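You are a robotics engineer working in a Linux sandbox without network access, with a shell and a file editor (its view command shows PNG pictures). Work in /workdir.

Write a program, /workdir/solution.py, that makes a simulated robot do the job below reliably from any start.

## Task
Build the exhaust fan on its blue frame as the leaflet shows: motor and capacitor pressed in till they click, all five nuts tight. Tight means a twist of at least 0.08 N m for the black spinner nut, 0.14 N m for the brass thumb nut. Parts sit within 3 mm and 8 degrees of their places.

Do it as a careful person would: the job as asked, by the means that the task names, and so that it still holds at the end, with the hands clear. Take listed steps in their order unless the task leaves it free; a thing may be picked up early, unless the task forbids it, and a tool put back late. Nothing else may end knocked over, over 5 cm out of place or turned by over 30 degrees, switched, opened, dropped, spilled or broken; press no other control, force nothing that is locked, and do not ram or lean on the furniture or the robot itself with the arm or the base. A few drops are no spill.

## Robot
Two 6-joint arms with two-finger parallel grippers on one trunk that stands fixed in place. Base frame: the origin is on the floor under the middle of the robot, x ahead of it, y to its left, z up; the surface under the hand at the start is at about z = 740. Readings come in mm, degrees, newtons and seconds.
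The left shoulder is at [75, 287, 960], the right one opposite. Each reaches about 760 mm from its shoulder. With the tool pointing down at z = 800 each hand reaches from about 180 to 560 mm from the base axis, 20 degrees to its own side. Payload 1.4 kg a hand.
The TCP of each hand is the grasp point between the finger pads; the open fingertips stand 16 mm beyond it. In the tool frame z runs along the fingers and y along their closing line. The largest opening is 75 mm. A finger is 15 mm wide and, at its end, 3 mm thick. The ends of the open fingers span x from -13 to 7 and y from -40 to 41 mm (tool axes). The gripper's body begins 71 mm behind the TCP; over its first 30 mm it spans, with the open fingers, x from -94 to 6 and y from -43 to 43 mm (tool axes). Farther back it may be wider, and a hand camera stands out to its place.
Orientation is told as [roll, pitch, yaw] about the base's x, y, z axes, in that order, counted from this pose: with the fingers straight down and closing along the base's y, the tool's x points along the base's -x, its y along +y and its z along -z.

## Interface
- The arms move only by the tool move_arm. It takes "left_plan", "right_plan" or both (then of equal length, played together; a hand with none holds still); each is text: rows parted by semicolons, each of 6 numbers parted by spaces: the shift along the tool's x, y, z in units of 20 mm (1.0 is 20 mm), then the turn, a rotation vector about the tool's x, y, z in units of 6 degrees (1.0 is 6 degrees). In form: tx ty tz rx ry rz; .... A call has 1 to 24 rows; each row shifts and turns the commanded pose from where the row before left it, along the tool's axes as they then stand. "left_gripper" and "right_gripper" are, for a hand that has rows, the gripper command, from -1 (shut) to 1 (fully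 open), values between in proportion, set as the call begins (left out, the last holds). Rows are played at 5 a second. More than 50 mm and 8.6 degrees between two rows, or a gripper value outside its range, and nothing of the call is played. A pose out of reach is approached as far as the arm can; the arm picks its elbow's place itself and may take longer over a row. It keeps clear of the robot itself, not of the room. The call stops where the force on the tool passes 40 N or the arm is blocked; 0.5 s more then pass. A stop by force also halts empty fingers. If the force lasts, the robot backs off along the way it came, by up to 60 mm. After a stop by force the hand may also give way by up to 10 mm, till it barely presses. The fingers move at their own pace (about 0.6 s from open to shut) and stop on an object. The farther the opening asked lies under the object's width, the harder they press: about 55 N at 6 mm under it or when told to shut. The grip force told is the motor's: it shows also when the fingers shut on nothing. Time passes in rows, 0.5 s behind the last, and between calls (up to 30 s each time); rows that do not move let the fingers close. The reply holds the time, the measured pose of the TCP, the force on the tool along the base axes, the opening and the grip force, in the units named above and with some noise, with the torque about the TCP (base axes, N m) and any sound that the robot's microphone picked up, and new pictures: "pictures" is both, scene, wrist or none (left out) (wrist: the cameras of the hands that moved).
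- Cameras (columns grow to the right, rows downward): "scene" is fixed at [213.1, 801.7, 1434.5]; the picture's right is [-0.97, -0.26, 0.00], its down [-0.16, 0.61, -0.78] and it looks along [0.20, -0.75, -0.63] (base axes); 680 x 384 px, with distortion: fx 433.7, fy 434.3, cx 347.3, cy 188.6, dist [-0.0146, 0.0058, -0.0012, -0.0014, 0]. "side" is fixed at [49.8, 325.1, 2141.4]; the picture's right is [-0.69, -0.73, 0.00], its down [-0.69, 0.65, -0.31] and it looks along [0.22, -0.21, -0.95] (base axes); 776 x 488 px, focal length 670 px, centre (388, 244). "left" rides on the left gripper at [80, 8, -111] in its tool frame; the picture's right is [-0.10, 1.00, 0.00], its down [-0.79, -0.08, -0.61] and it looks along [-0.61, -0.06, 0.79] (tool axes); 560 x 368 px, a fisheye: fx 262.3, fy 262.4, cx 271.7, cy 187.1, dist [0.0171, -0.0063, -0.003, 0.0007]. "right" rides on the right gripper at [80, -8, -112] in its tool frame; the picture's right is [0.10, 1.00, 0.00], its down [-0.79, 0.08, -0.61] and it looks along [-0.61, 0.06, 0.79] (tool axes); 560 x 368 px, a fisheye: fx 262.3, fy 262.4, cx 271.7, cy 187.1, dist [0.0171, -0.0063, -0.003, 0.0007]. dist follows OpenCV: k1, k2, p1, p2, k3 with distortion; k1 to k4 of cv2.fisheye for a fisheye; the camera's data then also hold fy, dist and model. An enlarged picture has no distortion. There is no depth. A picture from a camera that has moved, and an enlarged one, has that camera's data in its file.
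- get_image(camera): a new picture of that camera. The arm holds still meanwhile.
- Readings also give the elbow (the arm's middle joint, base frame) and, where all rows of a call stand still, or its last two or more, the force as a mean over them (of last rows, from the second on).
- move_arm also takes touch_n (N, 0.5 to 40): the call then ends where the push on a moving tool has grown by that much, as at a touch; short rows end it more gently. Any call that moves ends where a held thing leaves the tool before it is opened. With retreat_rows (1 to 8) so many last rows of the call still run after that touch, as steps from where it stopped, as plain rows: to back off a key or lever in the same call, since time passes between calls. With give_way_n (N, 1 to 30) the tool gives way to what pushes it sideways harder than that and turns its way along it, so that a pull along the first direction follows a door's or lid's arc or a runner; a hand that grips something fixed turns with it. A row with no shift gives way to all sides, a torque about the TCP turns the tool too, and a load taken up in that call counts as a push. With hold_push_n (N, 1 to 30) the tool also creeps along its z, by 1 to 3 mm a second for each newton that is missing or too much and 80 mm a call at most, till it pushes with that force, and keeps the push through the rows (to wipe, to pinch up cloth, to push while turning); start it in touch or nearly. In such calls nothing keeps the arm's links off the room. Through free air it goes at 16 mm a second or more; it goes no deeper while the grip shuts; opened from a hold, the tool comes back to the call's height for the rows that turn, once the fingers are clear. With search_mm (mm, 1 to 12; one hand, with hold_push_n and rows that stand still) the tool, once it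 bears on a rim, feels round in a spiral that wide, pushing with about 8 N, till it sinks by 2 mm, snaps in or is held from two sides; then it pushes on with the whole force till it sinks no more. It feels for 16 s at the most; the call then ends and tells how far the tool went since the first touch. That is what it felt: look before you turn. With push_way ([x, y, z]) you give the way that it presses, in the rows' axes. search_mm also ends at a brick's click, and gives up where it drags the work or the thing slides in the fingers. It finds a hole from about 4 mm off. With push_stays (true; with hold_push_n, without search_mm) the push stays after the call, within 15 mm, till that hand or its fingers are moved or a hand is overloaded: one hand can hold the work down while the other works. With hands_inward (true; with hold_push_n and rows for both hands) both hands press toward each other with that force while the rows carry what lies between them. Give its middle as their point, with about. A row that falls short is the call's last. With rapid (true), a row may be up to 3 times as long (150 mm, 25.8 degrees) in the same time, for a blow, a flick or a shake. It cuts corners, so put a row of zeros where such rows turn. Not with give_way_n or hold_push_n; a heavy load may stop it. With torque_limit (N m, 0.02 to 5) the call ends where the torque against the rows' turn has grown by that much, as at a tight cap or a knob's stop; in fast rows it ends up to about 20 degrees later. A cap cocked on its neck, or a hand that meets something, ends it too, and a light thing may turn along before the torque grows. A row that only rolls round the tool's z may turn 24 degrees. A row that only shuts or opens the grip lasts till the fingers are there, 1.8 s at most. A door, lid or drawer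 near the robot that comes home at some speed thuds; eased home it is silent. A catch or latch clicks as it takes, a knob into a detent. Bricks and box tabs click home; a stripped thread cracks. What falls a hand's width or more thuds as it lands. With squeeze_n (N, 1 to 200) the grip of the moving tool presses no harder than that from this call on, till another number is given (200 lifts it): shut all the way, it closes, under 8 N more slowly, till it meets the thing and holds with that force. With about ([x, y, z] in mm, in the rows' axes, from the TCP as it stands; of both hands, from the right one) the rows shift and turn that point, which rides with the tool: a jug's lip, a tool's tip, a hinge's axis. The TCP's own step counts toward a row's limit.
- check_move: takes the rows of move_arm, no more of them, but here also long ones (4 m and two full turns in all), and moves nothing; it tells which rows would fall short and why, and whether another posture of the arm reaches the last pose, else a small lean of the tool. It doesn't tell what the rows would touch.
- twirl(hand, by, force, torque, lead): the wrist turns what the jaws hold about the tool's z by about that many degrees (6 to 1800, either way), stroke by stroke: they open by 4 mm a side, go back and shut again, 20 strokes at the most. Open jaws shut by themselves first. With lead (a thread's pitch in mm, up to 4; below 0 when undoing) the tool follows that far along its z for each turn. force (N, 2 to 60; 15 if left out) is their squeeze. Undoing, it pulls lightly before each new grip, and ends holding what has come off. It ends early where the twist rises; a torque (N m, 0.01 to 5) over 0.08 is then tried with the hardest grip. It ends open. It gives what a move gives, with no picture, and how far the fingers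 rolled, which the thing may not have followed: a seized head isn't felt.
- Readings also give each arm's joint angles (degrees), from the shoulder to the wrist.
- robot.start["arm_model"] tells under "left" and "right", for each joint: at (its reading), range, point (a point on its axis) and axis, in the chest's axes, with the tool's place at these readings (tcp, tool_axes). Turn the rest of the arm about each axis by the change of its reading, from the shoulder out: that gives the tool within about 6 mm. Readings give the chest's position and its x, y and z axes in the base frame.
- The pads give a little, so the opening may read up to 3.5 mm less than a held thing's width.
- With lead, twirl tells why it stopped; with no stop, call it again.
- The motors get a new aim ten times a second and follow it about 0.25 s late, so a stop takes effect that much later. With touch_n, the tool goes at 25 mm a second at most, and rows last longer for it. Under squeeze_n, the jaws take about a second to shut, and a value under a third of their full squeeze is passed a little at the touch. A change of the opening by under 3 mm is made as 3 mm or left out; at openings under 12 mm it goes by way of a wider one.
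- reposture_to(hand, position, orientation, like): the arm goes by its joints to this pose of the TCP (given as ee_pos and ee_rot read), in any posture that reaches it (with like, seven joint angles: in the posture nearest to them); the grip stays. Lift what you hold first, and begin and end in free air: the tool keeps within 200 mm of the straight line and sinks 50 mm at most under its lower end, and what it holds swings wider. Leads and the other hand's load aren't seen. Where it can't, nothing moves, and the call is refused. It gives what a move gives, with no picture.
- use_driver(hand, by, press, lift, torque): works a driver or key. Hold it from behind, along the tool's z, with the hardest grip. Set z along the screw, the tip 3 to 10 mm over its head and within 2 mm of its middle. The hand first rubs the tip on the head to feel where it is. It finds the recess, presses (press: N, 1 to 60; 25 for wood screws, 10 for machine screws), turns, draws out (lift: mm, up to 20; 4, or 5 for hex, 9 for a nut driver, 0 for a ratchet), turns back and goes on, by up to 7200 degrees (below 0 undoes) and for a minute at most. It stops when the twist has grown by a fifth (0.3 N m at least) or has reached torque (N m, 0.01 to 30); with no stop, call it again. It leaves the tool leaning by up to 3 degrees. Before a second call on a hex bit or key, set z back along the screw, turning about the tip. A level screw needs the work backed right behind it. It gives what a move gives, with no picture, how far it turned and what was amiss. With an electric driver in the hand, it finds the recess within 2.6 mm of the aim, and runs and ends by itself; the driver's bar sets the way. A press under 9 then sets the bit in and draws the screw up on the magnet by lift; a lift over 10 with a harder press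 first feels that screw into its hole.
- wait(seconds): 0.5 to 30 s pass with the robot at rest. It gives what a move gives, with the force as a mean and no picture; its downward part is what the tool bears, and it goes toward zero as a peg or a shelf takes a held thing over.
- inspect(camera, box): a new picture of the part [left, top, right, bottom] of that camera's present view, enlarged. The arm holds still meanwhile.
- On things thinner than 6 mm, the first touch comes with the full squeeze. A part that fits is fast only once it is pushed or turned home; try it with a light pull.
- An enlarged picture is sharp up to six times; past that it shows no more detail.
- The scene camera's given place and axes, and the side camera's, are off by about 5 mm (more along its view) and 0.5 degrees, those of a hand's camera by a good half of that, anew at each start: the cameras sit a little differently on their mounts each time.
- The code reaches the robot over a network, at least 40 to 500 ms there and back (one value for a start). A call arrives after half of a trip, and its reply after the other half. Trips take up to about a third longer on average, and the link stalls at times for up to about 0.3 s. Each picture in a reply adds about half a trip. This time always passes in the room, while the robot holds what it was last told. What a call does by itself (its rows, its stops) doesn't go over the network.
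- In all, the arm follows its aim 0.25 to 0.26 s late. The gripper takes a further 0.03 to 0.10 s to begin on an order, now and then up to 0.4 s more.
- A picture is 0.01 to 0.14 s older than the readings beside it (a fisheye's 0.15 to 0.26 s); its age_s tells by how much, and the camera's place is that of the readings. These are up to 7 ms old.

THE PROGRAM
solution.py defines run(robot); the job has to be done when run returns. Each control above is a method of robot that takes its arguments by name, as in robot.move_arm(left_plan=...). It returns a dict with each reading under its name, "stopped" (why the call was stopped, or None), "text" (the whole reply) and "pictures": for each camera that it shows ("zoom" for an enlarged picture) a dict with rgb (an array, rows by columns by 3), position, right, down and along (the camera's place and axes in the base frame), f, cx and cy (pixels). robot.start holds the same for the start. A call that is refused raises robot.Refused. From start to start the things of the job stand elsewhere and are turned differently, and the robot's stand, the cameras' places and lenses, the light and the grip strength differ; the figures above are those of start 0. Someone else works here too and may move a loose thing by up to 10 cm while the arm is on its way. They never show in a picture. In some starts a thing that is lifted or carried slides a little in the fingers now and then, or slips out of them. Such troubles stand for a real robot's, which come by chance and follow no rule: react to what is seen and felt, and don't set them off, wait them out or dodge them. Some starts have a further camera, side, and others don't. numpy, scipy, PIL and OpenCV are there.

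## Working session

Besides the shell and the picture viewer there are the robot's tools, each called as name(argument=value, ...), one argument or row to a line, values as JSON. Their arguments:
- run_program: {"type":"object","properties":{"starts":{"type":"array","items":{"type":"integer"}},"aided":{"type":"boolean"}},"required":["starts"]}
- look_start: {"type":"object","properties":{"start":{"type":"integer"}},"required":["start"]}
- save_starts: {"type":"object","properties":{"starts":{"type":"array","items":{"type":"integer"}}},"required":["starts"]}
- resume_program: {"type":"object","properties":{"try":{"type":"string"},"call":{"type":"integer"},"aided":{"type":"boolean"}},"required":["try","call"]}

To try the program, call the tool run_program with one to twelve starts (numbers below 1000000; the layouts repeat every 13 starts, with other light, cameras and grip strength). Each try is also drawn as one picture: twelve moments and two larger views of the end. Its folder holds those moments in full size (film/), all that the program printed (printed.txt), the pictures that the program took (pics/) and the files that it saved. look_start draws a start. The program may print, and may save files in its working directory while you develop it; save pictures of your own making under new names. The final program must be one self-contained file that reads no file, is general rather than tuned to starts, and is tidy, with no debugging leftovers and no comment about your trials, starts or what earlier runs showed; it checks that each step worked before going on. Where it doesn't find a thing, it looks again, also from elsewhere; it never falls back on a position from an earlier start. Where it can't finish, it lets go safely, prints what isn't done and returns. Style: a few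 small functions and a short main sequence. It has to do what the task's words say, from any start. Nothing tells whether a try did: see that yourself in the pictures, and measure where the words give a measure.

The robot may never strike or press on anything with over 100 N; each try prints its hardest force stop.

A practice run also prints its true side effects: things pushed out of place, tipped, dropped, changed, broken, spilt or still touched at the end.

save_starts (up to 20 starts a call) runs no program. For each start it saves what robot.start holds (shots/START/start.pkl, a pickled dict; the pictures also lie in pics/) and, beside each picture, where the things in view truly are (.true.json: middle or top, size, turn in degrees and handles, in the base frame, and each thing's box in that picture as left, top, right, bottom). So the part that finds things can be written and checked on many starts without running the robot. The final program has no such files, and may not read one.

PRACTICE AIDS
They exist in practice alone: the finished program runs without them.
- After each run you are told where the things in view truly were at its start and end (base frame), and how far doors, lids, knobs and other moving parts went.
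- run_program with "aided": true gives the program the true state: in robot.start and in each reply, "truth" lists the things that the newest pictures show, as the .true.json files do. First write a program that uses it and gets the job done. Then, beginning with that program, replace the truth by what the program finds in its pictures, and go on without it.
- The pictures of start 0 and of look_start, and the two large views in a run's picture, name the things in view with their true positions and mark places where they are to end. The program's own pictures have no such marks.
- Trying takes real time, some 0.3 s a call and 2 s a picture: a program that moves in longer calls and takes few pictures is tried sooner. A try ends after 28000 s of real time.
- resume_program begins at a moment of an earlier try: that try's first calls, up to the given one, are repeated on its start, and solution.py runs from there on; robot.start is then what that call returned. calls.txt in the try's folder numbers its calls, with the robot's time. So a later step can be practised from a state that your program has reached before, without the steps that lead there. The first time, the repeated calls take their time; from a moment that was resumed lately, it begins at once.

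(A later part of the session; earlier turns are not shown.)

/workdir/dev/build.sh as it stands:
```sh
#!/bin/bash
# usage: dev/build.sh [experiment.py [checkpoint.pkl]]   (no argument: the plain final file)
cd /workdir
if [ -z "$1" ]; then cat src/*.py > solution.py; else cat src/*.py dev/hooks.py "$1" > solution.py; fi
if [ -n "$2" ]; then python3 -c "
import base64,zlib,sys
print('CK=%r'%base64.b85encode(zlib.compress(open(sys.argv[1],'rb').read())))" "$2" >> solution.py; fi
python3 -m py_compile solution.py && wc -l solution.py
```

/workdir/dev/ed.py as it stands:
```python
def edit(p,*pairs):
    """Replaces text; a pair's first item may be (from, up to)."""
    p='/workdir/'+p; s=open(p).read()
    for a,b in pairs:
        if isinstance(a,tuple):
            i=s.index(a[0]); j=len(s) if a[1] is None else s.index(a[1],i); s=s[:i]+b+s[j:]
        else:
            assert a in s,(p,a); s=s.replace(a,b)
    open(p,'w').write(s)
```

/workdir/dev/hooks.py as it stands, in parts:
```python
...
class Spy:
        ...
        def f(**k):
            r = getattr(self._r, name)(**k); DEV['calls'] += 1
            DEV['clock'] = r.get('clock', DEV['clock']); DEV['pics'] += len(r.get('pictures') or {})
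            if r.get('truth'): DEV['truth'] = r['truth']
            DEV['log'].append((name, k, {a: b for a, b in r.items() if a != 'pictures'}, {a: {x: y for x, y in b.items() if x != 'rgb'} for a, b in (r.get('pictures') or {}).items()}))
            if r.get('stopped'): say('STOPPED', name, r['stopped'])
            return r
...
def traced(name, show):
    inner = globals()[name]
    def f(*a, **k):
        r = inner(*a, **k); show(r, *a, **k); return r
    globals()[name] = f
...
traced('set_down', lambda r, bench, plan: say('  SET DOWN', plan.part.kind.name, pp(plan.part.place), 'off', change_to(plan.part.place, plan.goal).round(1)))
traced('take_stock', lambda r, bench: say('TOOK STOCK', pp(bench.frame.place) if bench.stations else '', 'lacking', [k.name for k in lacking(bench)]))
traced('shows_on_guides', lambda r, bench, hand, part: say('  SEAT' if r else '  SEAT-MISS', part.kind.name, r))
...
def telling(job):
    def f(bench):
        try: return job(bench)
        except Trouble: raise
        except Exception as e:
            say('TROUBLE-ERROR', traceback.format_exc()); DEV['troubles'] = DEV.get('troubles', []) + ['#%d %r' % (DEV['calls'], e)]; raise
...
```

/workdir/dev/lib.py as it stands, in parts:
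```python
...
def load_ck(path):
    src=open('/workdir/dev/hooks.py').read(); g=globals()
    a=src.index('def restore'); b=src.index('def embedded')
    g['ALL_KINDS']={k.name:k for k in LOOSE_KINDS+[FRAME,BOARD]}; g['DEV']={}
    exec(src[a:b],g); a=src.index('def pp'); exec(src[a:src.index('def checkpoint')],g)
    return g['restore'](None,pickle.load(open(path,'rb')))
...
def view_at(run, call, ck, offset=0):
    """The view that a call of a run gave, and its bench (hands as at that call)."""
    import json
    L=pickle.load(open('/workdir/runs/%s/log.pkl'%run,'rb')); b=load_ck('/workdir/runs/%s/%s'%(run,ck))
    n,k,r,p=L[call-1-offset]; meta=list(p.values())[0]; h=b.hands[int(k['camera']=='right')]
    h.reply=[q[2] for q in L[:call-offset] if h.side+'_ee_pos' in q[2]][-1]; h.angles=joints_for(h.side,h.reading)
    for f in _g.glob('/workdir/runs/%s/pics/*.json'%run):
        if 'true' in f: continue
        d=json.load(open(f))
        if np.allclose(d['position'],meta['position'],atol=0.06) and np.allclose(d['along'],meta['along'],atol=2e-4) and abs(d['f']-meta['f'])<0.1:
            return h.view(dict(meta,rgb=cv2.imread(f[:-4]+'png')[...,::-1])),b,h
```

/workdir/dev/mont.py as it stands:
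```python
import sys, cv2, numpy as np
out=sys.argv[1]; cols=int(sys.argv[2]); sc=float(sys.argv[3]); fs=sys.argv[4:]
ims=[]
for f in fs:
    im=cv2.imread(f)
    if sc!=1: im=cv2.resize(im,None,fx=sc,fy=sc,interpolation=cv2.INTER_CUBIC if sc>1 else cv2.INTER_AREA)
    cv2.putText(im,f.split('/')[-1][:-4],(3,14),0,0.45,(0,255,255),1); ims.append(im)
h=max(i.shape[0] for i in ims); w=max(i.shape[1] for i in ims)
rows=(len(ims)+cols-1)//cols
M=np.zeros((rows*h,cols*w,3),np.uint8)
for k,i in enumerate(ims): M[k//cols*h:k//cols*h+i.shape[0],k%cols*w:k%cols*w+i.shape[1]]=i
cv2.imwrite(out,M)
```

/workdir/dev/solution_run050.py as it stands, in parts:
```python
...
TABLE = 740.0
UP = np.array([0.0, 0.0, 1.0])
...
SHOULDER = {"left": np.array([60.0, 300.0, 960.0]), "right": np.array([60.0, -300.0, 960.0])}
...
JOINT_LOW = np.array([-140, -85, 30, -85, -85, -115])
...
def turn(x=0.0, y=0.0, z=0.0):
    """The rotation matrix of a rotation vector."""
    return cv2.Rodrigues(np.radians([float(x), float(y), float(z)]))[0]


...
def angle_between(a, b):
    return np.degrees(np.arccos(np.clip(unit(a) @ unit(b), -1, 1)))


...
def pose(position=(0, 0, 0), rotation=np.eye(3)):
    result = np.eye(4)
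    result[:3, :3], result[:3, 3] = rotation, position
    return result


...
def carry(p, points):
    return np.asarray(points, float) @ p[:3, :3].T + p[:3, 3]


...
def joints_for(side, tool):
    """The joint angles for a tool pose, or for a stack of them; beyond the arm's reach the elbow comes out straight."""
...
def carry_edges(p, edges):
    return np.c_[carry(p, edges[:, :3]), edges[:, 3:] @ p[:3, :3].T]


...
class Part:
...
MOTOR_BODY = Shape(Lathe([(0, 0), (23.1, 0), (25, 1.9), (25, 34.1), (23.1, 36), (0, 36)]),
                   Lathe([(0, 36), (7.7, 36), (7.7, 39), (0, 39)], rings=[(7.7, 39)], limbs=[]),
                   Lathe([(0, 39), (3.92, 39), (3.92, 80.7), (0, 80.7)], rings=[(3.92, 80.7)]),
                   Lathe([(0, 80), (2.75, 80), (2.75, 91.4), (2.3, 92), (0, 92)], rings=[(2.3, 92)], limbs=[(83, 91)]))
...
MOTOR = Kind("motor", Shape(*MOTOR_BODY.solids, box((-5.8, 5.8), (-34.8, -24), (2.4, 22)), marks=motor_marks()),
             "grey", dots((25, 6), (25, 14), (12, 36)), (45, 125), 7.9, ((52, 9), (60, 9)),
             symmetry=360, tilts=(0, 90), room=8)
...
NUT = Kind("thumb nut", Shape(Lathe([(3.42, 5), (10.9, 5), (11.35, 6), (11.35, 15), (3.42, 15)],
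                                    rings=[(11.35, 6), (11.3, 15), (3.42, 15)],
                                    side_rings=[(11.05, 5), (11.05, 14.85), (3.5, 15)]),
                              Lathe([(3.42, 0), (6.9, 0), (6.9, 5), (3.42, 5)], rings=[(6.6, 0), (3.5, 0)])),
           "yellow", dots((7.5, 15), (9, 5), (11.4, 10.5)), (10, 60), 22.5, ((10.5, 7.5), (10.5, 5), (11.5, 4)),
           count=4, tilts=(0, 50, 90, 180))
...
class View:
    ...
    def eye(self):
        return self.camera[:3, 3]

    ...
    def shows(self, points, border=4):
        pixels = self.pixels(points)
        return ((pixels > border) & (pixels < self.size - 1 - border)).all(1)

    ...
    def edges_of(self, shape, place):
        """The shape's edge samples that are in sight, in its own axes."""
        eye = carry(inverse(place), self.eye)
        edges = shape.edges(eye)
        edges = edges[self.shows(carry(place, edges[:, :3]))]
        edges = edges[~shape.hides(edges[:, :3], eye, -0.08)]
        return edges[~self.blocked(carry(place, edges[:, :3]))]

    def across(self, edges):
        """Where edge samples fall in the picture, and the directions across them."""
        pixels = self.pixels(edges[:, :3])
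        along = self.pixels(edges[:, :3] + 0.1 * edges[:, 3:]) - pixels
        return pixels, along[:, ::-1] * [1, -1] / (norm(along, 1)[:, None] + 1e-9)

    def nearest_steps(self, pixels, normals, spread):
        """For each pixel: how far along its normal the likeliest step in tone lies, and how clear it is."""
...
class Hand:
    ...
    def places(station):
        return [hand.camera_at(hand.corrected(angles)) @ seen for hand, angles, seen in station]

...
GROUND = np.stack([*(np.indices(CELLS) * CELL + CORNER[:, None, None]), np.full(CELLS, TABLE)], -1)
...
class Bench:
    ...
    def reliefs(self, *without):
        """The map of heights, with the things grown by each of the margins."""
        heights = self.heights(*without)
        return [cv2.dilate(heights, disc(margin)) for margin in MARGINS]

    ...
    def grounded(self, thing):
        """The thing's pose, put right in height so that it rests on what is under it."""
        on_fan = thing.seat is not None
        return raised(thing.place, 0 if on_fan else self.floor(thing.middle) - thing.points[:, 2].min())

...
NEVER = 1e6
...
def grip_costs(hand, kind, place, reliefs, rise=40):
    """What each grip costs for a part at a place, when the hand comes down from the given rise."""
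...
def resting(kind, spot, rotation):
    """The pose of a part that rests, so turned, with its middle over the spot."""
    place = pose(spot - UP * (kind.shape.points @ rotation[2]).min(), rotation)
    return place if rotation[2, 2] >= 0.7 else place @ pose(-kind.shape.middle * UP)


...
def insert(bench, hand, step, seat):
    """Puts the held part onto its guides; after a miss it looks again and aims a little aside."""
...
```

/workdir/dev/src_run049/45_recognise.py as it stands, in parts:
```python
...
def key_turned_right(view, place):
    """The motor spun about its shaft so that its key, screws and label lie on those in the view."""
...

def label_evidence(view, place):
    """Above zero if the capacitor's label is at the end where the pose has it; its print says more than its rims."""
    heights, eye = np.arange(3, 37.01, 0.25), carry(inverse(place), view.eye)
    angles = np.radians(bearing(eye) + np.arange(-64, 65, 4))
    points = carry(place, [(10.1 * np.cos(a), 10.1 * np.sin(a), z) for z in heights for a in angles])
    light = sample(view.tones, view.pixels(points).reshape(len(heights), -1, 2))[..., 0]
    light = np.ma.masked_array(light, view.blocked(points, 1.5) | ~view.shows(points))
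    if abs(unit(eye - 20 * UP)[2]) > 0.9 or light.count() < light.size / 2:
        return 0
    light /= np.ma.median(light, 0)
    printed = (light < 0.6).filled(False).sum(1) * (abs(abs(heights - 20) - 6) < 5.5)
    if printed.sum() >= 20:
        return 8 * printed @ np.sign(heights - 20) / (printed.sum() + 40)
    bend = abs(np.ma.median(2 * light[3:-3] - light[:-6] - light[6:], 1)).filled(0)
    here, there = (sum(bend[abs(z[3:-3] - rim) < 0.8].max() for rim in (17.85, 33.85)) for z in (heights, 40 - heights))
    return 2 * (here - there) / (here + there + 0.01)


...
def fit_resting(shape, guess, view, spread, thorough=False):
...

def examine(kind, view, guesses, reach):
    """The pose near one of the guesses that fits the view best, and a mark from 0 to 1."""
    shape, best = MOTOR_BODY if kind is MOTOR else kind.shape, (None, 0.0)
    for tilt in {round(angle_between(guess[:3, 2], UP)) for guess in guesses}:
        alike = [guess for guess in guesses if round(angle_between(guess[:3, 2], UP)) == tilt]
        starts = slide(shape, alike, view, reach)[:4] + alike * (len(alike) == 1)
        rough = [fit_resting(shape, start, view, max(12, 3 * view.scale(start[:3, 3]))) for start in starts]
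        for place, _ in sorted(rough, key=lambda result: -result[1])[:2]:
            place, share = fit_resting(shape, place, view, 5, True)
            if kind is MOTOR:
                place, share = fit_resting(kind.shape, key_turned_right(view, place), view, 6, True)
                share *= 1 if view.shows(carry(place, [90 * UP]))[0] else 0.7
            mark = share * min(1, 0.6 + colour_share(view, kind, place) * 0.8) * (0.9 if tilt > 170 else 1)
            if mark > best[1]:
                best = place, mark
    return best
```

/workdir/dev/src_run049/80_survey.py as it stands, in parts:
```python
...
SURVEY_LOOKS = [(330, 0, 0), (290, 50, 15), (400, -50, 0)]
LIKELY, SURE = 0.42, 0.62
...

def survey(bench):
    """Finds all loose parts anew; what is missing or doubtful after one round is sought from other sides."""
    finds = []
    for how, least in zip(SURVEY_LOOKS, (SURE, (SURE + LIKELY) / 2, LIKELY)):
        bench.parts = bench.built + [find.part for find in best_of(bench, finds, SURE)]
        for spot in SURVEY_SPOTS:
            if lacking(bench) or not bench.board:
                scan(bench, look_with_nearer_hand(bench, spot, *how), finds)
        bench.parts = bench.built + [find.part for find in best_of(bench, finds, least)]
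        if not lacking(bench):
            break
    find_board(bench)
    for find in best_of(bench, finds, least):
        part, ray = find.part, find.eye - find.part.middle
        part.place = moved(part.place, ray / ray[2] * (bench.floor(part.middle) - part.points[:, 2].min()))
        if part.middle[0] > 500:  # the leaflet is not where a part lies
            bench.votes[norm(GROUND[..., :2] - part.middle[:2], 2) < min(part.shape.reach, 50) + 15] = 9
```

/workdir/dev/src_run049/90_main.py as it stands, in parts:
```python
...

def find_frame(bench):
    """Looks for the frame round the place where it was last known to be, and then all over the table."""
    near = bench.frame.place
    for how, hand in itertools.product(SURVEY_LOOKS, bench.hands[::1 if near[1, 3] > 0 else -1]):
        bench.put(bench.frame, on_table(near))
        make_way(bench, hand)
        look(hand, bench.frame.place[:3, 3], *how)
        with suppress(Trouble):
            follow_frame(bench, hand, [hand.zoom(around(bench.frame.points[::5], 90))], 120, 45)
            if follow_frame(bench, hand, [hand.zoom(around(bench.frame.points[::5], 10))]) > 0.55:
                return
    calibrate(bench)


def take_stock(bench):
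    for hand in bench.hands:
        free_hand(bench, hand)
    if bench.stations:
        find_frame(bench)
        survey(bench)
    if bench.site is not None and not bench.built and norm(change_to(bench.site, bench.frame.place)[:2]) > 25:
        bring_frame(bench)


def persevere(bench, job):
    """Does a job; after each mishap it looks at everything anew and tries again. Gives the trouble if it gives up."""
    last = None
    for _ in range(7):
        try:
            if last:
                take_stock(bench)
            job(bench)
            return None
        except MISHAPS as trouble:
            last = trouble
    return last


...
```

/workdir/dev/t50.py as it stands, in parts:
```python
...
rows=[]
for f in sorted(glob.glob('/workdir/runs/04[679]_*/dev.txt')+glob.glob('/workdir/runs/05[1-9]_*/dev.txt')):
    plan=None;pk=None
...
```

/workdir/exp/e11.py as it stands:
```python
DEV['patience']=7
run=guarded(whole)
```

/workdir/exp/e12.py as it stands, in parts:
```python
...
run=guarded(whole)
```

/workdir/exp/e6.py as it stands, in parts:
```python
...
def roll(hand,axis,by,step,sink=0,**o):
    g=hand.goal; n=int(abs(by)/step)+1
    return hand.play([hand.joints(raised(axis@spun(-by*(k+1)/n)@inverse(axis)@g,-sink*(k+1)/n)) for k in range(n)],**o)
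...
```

```bash
cd /workdir && cat > dev/t51.py <<'E'
exec(open('/workdir/dev/lib.py').read())
import glob
b=load_ck(sorted(glob.glob('/workdir/runs/051_start860781/ck_*_j5.pkl'))[0])
b.parts=[]; b.votes[(GROUND[...,0]<900)&(GROUND[...,1]<-100)]=9
h=b.hands[1]; print(h.errors.round(1))
rel=b.reliefs()
def reach(kind,rot):
    best=0
    for d in range(620,760,4):
        spot=np.r_[SHOULDER['right'][:2]+d*np.array([np.cos(.08),np.sin(.08)]),TABLE]
        if grip_costs(h,kind,resting(kind,spot,rot) if rot[2,2]>.9 or rot[2,2]<.1 else b.grounded(Part(kind,pose(spot,rot)@pose(-7.5*UP))),rel).min()<NEVER: best=d
    return best
for low in (30,22):
    JOINT_LOW[2]=low
    print(low,'upright',reach(NUT,np.eye(3)),'t128',[reach(NUT,turn(z=y)@turn(y=128)) for y in range(0,360,45)],'t50',[reach(NUT,turn(z=y)@turn(y=50)) for y in range(0,360,45)],'t90',[reach(NUT,turn(z=y)@turn(y=90)) for y in range(0,360,45)])
E
python3 dev/t51.py; python3 -c "
import pickle
s=pickle.load(open('/workdir/shots/0/start.pkl','rb'))
for j in s['arm_model']['right']['joints'] if 'joints' in s['arm_model']['right'] else s['arm_model']['right']: print(j)
"
```

```text
[ 1.6  0.4 -0.9 -2.5 -2.4 -3.5 -0.4  2.6 -0.  -0.2 -0.1 -0.1]
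30 upright 692 t128 [0, 668, 672, 712, 688, 716, 660, 660] t50 [688, 664, 0, 640, 696, 660, 0, 652] t90 [688, 648, 692, 648, 696, 652, 692, 648]
22 upright 696 t128 [0, 672, 676, 716, 692, 720, 664, 664] t50 [692, 668, 0, 644, 700, 664, 0, 656] t90 [692, 652, 696, 656, 700, 656, 696, 656]
at
range
point
axis
slides
tcp
tool_axes
```

```bash
cd /workdir && cp -r src dev/src_run050 && python3 - <<'E'
import sys
sys.path.insert(0,'/workdir/dev')
from ed import edit
edit('src/45_recognise.py',
('''def label_evidence(view, place):''','''def shaft_evidence(view, place):
    """From 0 to 1, how well the motor's shaft shows: its body alone looks much the same from either end."""
    edges = view.edges_of(MOTOR_BODY, place)
    edges = carry_edges(place, edges[edges[:, 2] > 40])
    misses, clear = view.nearest_steps(*view.across(edges), 2) if len(edges) else (0, 0)
    return min(1, (np.sum(clear * (abs(misses) < 2)) + 6) / (0.5 * len(edges) + 9))


def label_evidence(view, place):'''),
('''        for place, _ in sorted(rough, key=lambda result: -result[1])[:2]:
            place, share''','''        places = [place for place, _ in sorted(rough, key=lambda result: -result[1])[:2]]
        if kind is MOTOR and tilt > 45:
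            places += [place @ pose(36 * UP, turn(x=180)) for place in places[:1]]
        for place in places:
            place, share'''),
('''                share *= 1 if view.shows(carry(place, [90 * UP]))[0] else 0.7
''','''                share *= shaft_evidence(view, place)
'''))
E
cat > dev/t52.py <<'E'
exec(open('/workdir/dev/lib.py').read())
import re,glob,json
from multiprocessing import Pool
def job(run):
    R='/workdir/runs/'+run
    L=pickle.load(open(R+'/log.pkl','rb')); cks=sorted(glob.glob(R+'/ck_*'),key=lambda f:int(f.split('/')[-1].split('_')[1]))
    pics=sorted([f for f in glob.glob(R+'/pics/*.png') if not f.split('/')[-1].startswith('000')],key=lambda f:int(f.split('/')[-1].split('_')[0]))
    pc=[i+1 for i,q in enumerate(L) if q[3]]
    if len(pc)!=len(pics): return ['%s mismatch %d %d'%(run,len(pc),len(pics))]
    out=[];seen=set()
    for l in open(R+'/dev.txt'):
        m=re.search(r'#(\d+) +examine motor mark (\S+) \[(\S+) (\S+) (\S+)\|t(\S+) b(\S+) y(\S+)\]',l)
        if not m: continue
        n=int(m.group(1)); mark,x,y,z,t,bb,yy=map(float,m.groups()[1:])
        if n in seen or mark<0.35 or len(seen)>7: continue
        seen.add(n)
        ck=[c for c in cks if int(c.split('/')[-1].split('_')[1])<=n][-1]; b=load_ck(ck)
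        _,k,r,p=L[n-1]; h=b.hands[int(k['camera']=='right')]
        h.reply=[q[2] for q in L[:n] if h.side+'_ee_pos' in q[2]][-1]; h.angles=joints_for(h.side,h.reading)
        view=h.view(dict(list(p.values())[0],rgb=cv2.imread(pics[pc.index(n)])[...,::-1]))
        g=pose((x,y,z),turn(z=bb)@turn(y=t)@turn(z=-bb))
        res=[]
        for guess in [g]+([g@pose(36*UP,turn(x=180))] if t>45 else []):
            pl,mk=examine(MOTOR,view,[guess],6)
            res.append('%.2f sh %.2f %s'%(mk,shaft_evidence(view,pl),'same' if angle_between(pl[:3,2],g[:3,2])<20 else 'FLIP') if pl is not None else 'none')
        out.append('%s #%d t%.0f was %.2f -> %s'%(run[4:],n,t,mark,' | '.join(res)))
    return out
runs=[r.split('/')[-1] for r in sorted(glob.glob('/workdir/runs/049_*')+glob.glob('/workdir/runs/047_*')+glob.glob('/workdir/runs/051_*'))]
with Pool(os.cpu_count()) as p:
    for o in p.imap(job,runs): print('\n'.join(o),flush=True)
E
nproc; OMP_NUM_THREADS=1 timeout 560 python3 dev/t52.py > v/t52.txt; wc -l v/t52.txt; python3 - <<'E'
import re,numpy as np
L=open('/workdir/v/t52.txt').read().split('\n')
d=[]
for l in L:
    m=re.search(r't(\d+) was (\S+) -> (\S+) sh (\S+)',l)
    if not m: print(l); continue
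    t,a,b,s=map(float,m.groups()); d.append((t,a,b,s))
    if 'FLIP' in l or s<0.9 or b<a-0.12: print(l)
d=np.array(d); print(len(d),d.mean(0))
E
```

```text
2
168 v/t52.txt
start10555 #74 t91 was 0.76 -> 0.50 sh 0.67 same | 0.50 sh 0.67 same
start10555 #295 t90 was 0.77 -> 0.51 sh 0.67 same | 0.51 sh 0.67 same
start2746 #362 t90 was 0.63 -> 0.51 sh 0.81 same | 0.51 sh 0.81 same
start5219 #56 t0 was 0.36 -> 0.20 sh 0.55 same
start5219 #301 t92 was 0.40 -> 0.56 sh 0.85 same | 0.55 sh 0.85 same
start126958 #59 t91 was 0.54 -> 0.78 sh 1.00 FLIP | 0.78 sh 1.00 FLIP
start126958 #256 t90 was 0.43 -> 0.26 sh 0.64 same | 0.25 sh 0.62 FLIP
start126958 #257 t90 was 0.59 -> 0.79 sh 1.00 FLIP | 0.79 sh 1.00 FLIP
start201295 #319 t91 was 0.60 -> 0.50 sh 0.67 FLIP | 0.59 sh 1.00 same
start564217 #49 t89 was 0.37 -> 0.23 sh 0.63 same | 0.23 sh 0.63 same
start564217 #56 t0 was 0.35 -> 0.17 sh 0.51 same
start564217 #60 t90 was 0.38 -> 0.32 sh 0.82 same | 0.31 sh 0.82 same
start564217 #235 t89 was 0.38 -> 0.31 sh 0.81 same | 0.30 sh 0.80 same
start787992 #67 t90 was 0.35 -> 0.22 sh 0.67 same | 0.22 sh 0.67 same
start787992 #265 t90 was 0.64 -> 0.57 sh 0.89 same | 0.57 sh 0.89 same
start884200 #56 t0 was 0.37 -> 0.20 sh 0.55 same
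start884200 #212 t0 was 0.35 -> 0.20 sh 0.57 same
start90361 #339 t90 was 0.71 -> 0.48 sh 0.68 same | 0.48 sh 0.68 same
start633387 #49 t90 was 0.66 -> 0.75 sh 1.00 FLIP | 0.76 sh 1.00 FLIP
start633387 #267 t90 was 0.68 -> 0.74 sh 1.00 FLIP | 0.74 sh 1.00 FLIP
start633387 #330 t90 was 0.57 -> 0.51 sh 0.68 FLIP | 0.51 sh 0.68 FLIP
start633387 #337 t90 was 0.51 -> 0.67 sh 0.87 FLIP | 0.67 sh 0.87 FLIP
start633387 #342 t90 was 0.47 -> 0.71 sh 0.99 FLIP | 0.71 sh 0.99 FLIP
start633387 #346 t90 was 0.53 -> 0.65 sh 0.82 FLIP | 0.64 sh 0.82 FLIP
start633387 #349 t90 was 0.57 -> 0.62 sh 0.80 FLIP | 0.62 sh 0.80 FLIP
start633387 #354 t90 was 0.52 -> 0.68 sh 0.93 FLIP | 0.68 sh 0.93 FLIP
start860781 #57 t92 was 0.40 -> 0.19 sh 0.56 FLIP | 0.20 sh 0.62 FLIP
start860781 #73 t91 was 0.80 -> 0.53 sh 0.67 same | 0.53 sh 0.67 same
start860781 #153 t89 was 0.35 -> 0.21 sh 0.61 same | 0.21 sh 0.60 same
start860781 #169 t91 was 0.80 -> 0.53 sh 0.67 same | 0.53 sh 0.67 same
start860781 #343 t0 was 0.36 -> 0.22 sh 0.59 same
start860781 #359 t90 was 0.76 -> 0.50 sh 0.67 same | 0.50 sh 0.67 same

168 [64.48809524  0.66416667  0.6522619   0.94511905]
```

```bash
cd /workdir && python3 dev/mont.py v/m.png 3 0.6 runs/047_start10555/o0074_motor.jpg runs/051_start860781/o0359_motor.jpg runs/049_start201295/o0319_motor.jpg runs/049_start90361/o0339_motor.jpg runs/047_start2746/o0362_motor.jpg runs/049_start126958/o0059_motor.jpg; grep "examine motor" runs/049_start201295/dev.txt | cut -c1-140;  grep "examine motor" runs/049_start126958/dev.txt | cut -c1-140
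```

```text
  75.4 #49   examine motor mark 0.23 [586.1 198.0 765.2|t90.8 b-113 y-23.6] 
  75.4 #50   examine motor mark 0.33 [519.3 302.8 764.6|t90.8 b107 y-159.5] 
 117.2 #61   examine motor mark 0.69 [430.8 -39.7 762.4|t91.1 b12 y100.5] 
 419.4 #236   examine motor mark 0.14 [619.8 190.6 740.6|t0.1 b-74 y33.5] 
 419.4 #237   examine motor mark 0.26 [517.7 304.3 766.7|t90.0 b97 y-172.7] 
 458.6 #249   examine motor mark 0.67 [429.3 -40.2 762.3|t91.1 b12 y100.4] 
 526.4 #283   examine motor mark 0.79 [428.4 -44.7 762.4|t90.3 b14 y103.5] moved [-0.3 -8.1 -3.3 -4.3 -1.8  1.6]
 534.0 #289   examine motor mark 0.73 [427.6 -44.1 762.7|t90.2 b14 y103.6] moved [-0.7  0.6 -2.3  0.1 -0.   0. ]
 560.6 #307   examine motor mark 0.81 [489.3 -73.3 764.1|t90.1 b90 y179.8] moved [-0.7  0.7 -1.5  0.9 -5.6  0. ]
 579.6 #314   examine motor mark 0.75 [490.0 -75.9 765.0|t89.9 b90 y-179.9] moved [ 0.7 -2.7 -0.   0.2  0.3  0.1]
 587.4 #319   examine motor mark 0.60 [489.4 -76.7 765.5|t90.6 b90 y179.4] moved [-0.6 -0.8  0.6 -0.6  0.2  0.2]
 622.3 #340   examine motor mark 0.77 [270.9 203.8 739.5|t1.0 b-12 y19.9] moved [-1.1 -0.2 -0.5  0.2  1.  -0.1]
 633.1 #344   examine motor mark 0.75 [274.0 205.1 738.7|t0.7 b-44 y20.4] moved [ 3.1  1.3 -1.8  0.3 -0.5  0.4]
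 641.2 #349   examine motor mark 0.63 [274.0 204.7 738.9|t0.8 b-49 y20.6] moved [ 0.1 -0.4 -1.4  0.1  0.   0.3]
  77.6 #53   examine motor mark 0.29 [670.7 250.3 740.2|t0.1 b-147 y52.4] 
  90.1 #57   examine motor mark 0.34 [655.3 259.6 765.7|t89.5 b21 y107.3] 
  90.1 #58   examine motor mark 0.46 [665.1 -69.8 763.2|t91.2 b-28 y-116.3] 
  90.1 #59   examine motor mark 0.54 [569.6 -97.6 762.9|t90.6 b-84 y7.4] 
 155.6 #75   examine motor mark 0.14 [445.4 -315.2 764.7|t90.2 b133 y-136.9] 
 185.3 #88   examine motor mark 0.84 [567.9 -137.6 760.5|t90.2 b96 y-174.7] 
 430.2 #245   examine motor mark 0.28 [683.5 297.4 764.5|t90.2 b-75 y14.2] 
 448.5 #255   examine motor mark 0.33 [656.5 262.3 766.5|t89.7 b22 y109.2] 
 448.5 #256   examine motor mark 0.43 [669.9 -70.5 763.9|t90.2 b-28 y-117.3] 
 448.5 #257   examine motor mark 0.59 [571.5 -96.9 764.2|t90.5 b-84 y7.2] 
 495.1 #273   examine motor mark 0.15 [458.9 -297.6 764.2|t90.4 b148 y-122.4] 
 521.8 #288   examine motor mark 0.84 [567.7 -137.1 760.2|t90.3 b96 y-174.9] 
 589.4 #322   examine motor mark 0.71 [575.1 -136.5 764.3|t90.0 b96 y-174.1] moved [11.   4.1 -0.7  0.3  0.3  0.3]
 597.6 #328   examine motor mark 0.64 [574.1 -139.7 766.4|t90.7 b96 y-175.2] moved [-1.  -3.2  1.5 -0.7 -0.  -0. ]
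 631.6 #350   examine motor mark 0.75 [500.1 102.0 738.0|t0.3 b-61 y50.1] moved [ 2.1 -0.  -2.   0.3  0.2  0.1]
 643.0 #353   examine motor mark 0.65 [501.4 103.4 740.6|t0.3 b-75 y50.7] moved [ 1.3  1.5  0.5  0.  -0.1  0.6]
 651.1 #359   examine motor mark 0.63 [500.9 103.0 740.4|t0.3 b-86 y50.7] moved [-0.6 -0.4  0.2  0.  -0.1  0. ]
```

View /workdir/v/m.png

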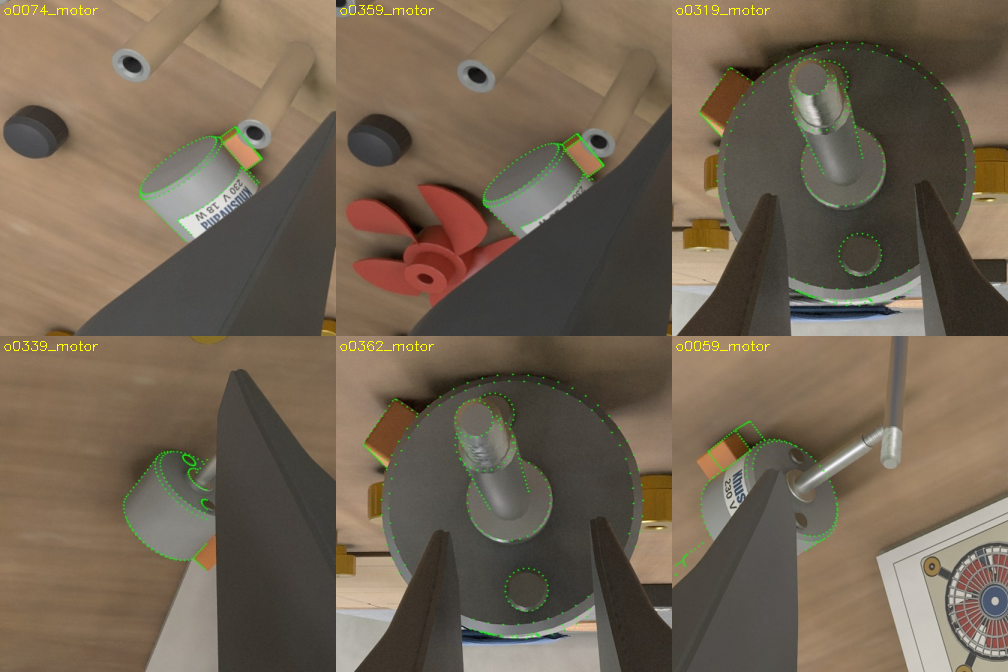

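```bash
cd /workdir && python3 - <<'E'
import sys
sys.path.insert(0,'/workdir/dev')
from ed import edit
edit('src/45_recognise.py',
('''        places = [place for place, _ in sorted(rough, key=lambda result: -result[1])[:2]]
        if kind is MOTOR and tilt > 45:
            places += [place @ pose(36 * UP, turn(x=180)) for place in places[:1]]
        for place in places:
            place, share = fit_resting(shape, place, view, 5, True)
            if kind is MOTOR:
                place, share = fit_resting(kind.shape, key_turned_right(view, place), view, 6, True)
                share *= shaft_evidence(view, place)
''','''        for place, _ in sorted(rough, key=lambda result: -result[1])[:2]:
            place, share = fit_resting(shape, place, view, 5, True)
            if kind is MOTOR:
                place, share = fit_motor(view, place)
'''),
('''def examine(kind, view, guesses, reach):''','''def fit_motor(view, place):
    """Fits the whole motor where its body was found; a lying one is turned end for end if its shaft shows there."""
    if place[2, 2] < 0.7:
        other = fit_resting(MOTOR_BODY, place @ pose(36 * UP, turn(x=180)), view, 5, True)[0]
        if shaft_evidence(view, other) > max(0.75, shaft_evidence(view, place)):
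            place = other
    place, share = fit_resting(MOTOR.shape, key_turned_right(view, place), view, 6, True)
    return place, share * shaft_evidence(view, place)


def examine(kind, view, guesses, reach):'''))
edit('src/80_survey.py',
('''def survey(bench):
    """Finds all loose parts anew; what is missing or doubtful after one round is sought from other sides."""
    finds = []
    for how, least in zip(SURVEY_LOOKS, (SURE, (SURE + LIKELY) / 2, LIKELY)):''','''def survey(bench, first_look=0):
    """Finds all loose parts anew; what is missing or doubtful after one round is sought from other sides."""
    finds = []
    for how, least in zip(np.roll(SURVEY_LOOKS, -first_look, 0), (SURE, (SURE + LIKELY) / 2, LIKELY)):'''))
edit('src/90_main.py',
('def take_stock(bench):','def take_stock(bench, first_look):'),
('''        find_frame(bench)
        survey(bench)''','''        find_frame(bench)
        survey(bench, first_look)'''),
('''    """Does a job; after each mishap it looks at everything anew and tries again. Gives the trouble if it gives up."""
    last = None
    for _ in range(7):
        try:
            if last:
                take_stock(bench)''','''    """Does a job; after each mishap it looks at everything anew, each time from another side, and tries again.
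    Gives the trouble if it gives up."""
    last = None
    for attempt in range(7):
        try:
            if last:
                take_stock(bench, attempt - 1)'''))
edit('dev/hooks.py',
("traced('take_stock', lambda r, bench: say","traced('take_stock', lambda r, bench, *a: say"),
("    def f(bench):\n        try: return job(bench)","    def f(bench, *a):\n        try: return job(bench, *a)"))
E
OMP_NUM_THREADS=1 timeout 570 python3 dev/t52.py > v/t52.txt; wc -l v/t52.txt; python3 - <<'E'
import re,numpy as np
L=open('/workdir/v/t52.txt').read().split('\n')
d=[]
for l in L:
    m=re.search(r't(\d+) was (\S+) -> (\S+) sh (\S+)',l)
    if not m: print(l); continue
    t,a,b,s=map(float,m.groups()); d.append((t,a,b,s))
    if 'FLIP' in l or (b<a-0.12 and a>.5): print(l)
d=np.array(d); print(len(d),d.mean(0))
E
```

```text
168 v/t52.txt
start10555 #74 t91 was 0.76 -> 0.50 sh 0.67 same | 0.04 sh 0.13 FLIP
start10555 #295 t90 was 0.77 -> 0.51 sh 0.67 same | 0.04 sh 0.13 FLIP
start126958 #59 t91 was 0.54 -> 0.78 sh 1.00 FLIP | 0.78 sh 1.00 FLIP
start126958 #256 t90 was 0.43 -> 0.26 sh 0.64 same | 0.25 sh 0.62 FLIP
start126958 #257 t90 was 0.59 -> 0.79 sh 1.00 FLIP | 0.79 sh 1.00 FLIP
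start564217 #49 t89 was 0.37 -> 0.23 sh 0.63 same | 0.21 sh 0.81 FLIP
start787992 #67 t90 was 0.35 -> 0.22 sh 0.67 same | 0.03 sh 0.14 FLIP
start90361 #339 t90 was 0.71 -> 0.48 sh 0.68 same | 0.07 sh 0.18 FLIP
start633387 #49 t90 was 0.66 -> 0.76 sh 1.00 FLIP | 0.76 sh 1.00 FLIP
start633387 #267 t90 was 0.68 -> 0.74 sh 1.00 FLIP | 0.74 sh 1.00 FLIP
start633387 #330 t90 was 0.57 -> 0.25 sh 0.43 same | 0.51 sh 0.68 FLIP
start633387 #337 t90 was 0.51 -> 0.67 sh 0.87 FLIP | 0.67 sh 0.87 FLIP
start633387 #342 t90 was 0.47 -> 0.71 sh 0.99 FLIP | 0.71 sh 0.99 FLIP
start633387 #346 t90 was 0.53 -> 0.65 sh 0.82 FLIP | 0.64 sh 0.82 FLIP
start633387 #349 t90 was 0.57 -> 0.62 sh 0.80 FLIP | 0.62 sh 0.80 FLIP
start633387 #354 t90 was 0.52 -> 0.68 sh 0.93 FLIP | 0.68 sh 0.93 FLIP
start860781 #57 t92 was 0.40 -> 0.12 sh 0.29 same | 0.20 sh 0.62 FLIP
start860781 #73 t91 was 0.80 -> 0.53 sh 0.67 same | 0.04 sh 0.13 FLIP
start860781 #153 t89 was 0.35 -> 0.21 sh 0.61 same | 0.10 sh 0.27 FLIP
start860781 #169 t91 was 0.80 -> 0.53 sh 0.67 same | 0.04 sh 0.13 FLIP
start860781 #359 t90 was 0.76 -> 0.50 sh 0.67 same | 0.04 sh 0.13 FLIP

168 [64.48809524  0.66416667  0.65035714  0.94303571]
```

```bash
cd /workdir; dev/build.sh exp/e11.py; python3 -c "
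import random
random.seed(52)
out=[]
for m in [0,2,3,4,5,6,7,8,9,11,12]:
    while True:
        n=random.randrange(1000,1000000)
        if n%13==m: out.append(n);break
print(out)"; cat dev/sum.sh; df -h /workdir | tail -1
```

```text
2421 solution.py
[538486, 838528, 397582, 852843, 751405, 215273, 687681, 92412, 323007, 819414, 999192]
#!/bin/bash
# usage: dev/sum.sh RUN  - the short story of a try
grep -E "PLAN|TROUBLE|FAILED|SITE|TOOK|MISS|END|Error|left the tool" /workdir/runs/$1/dev.txt | sed -E 's/ j \[.*//; s/ \[.(whole|run|persevere).*//; s/\|t[0-9.]+ b-?[0-9]+ y[-0-9.]+//g; s/ w [0-9.]+//; s/ F \[.*//; s/\.[0-9]([] ])/\1/g' | cut -c1-${2:-130}
/dev/vda        252G   13G   69G  16% /
```

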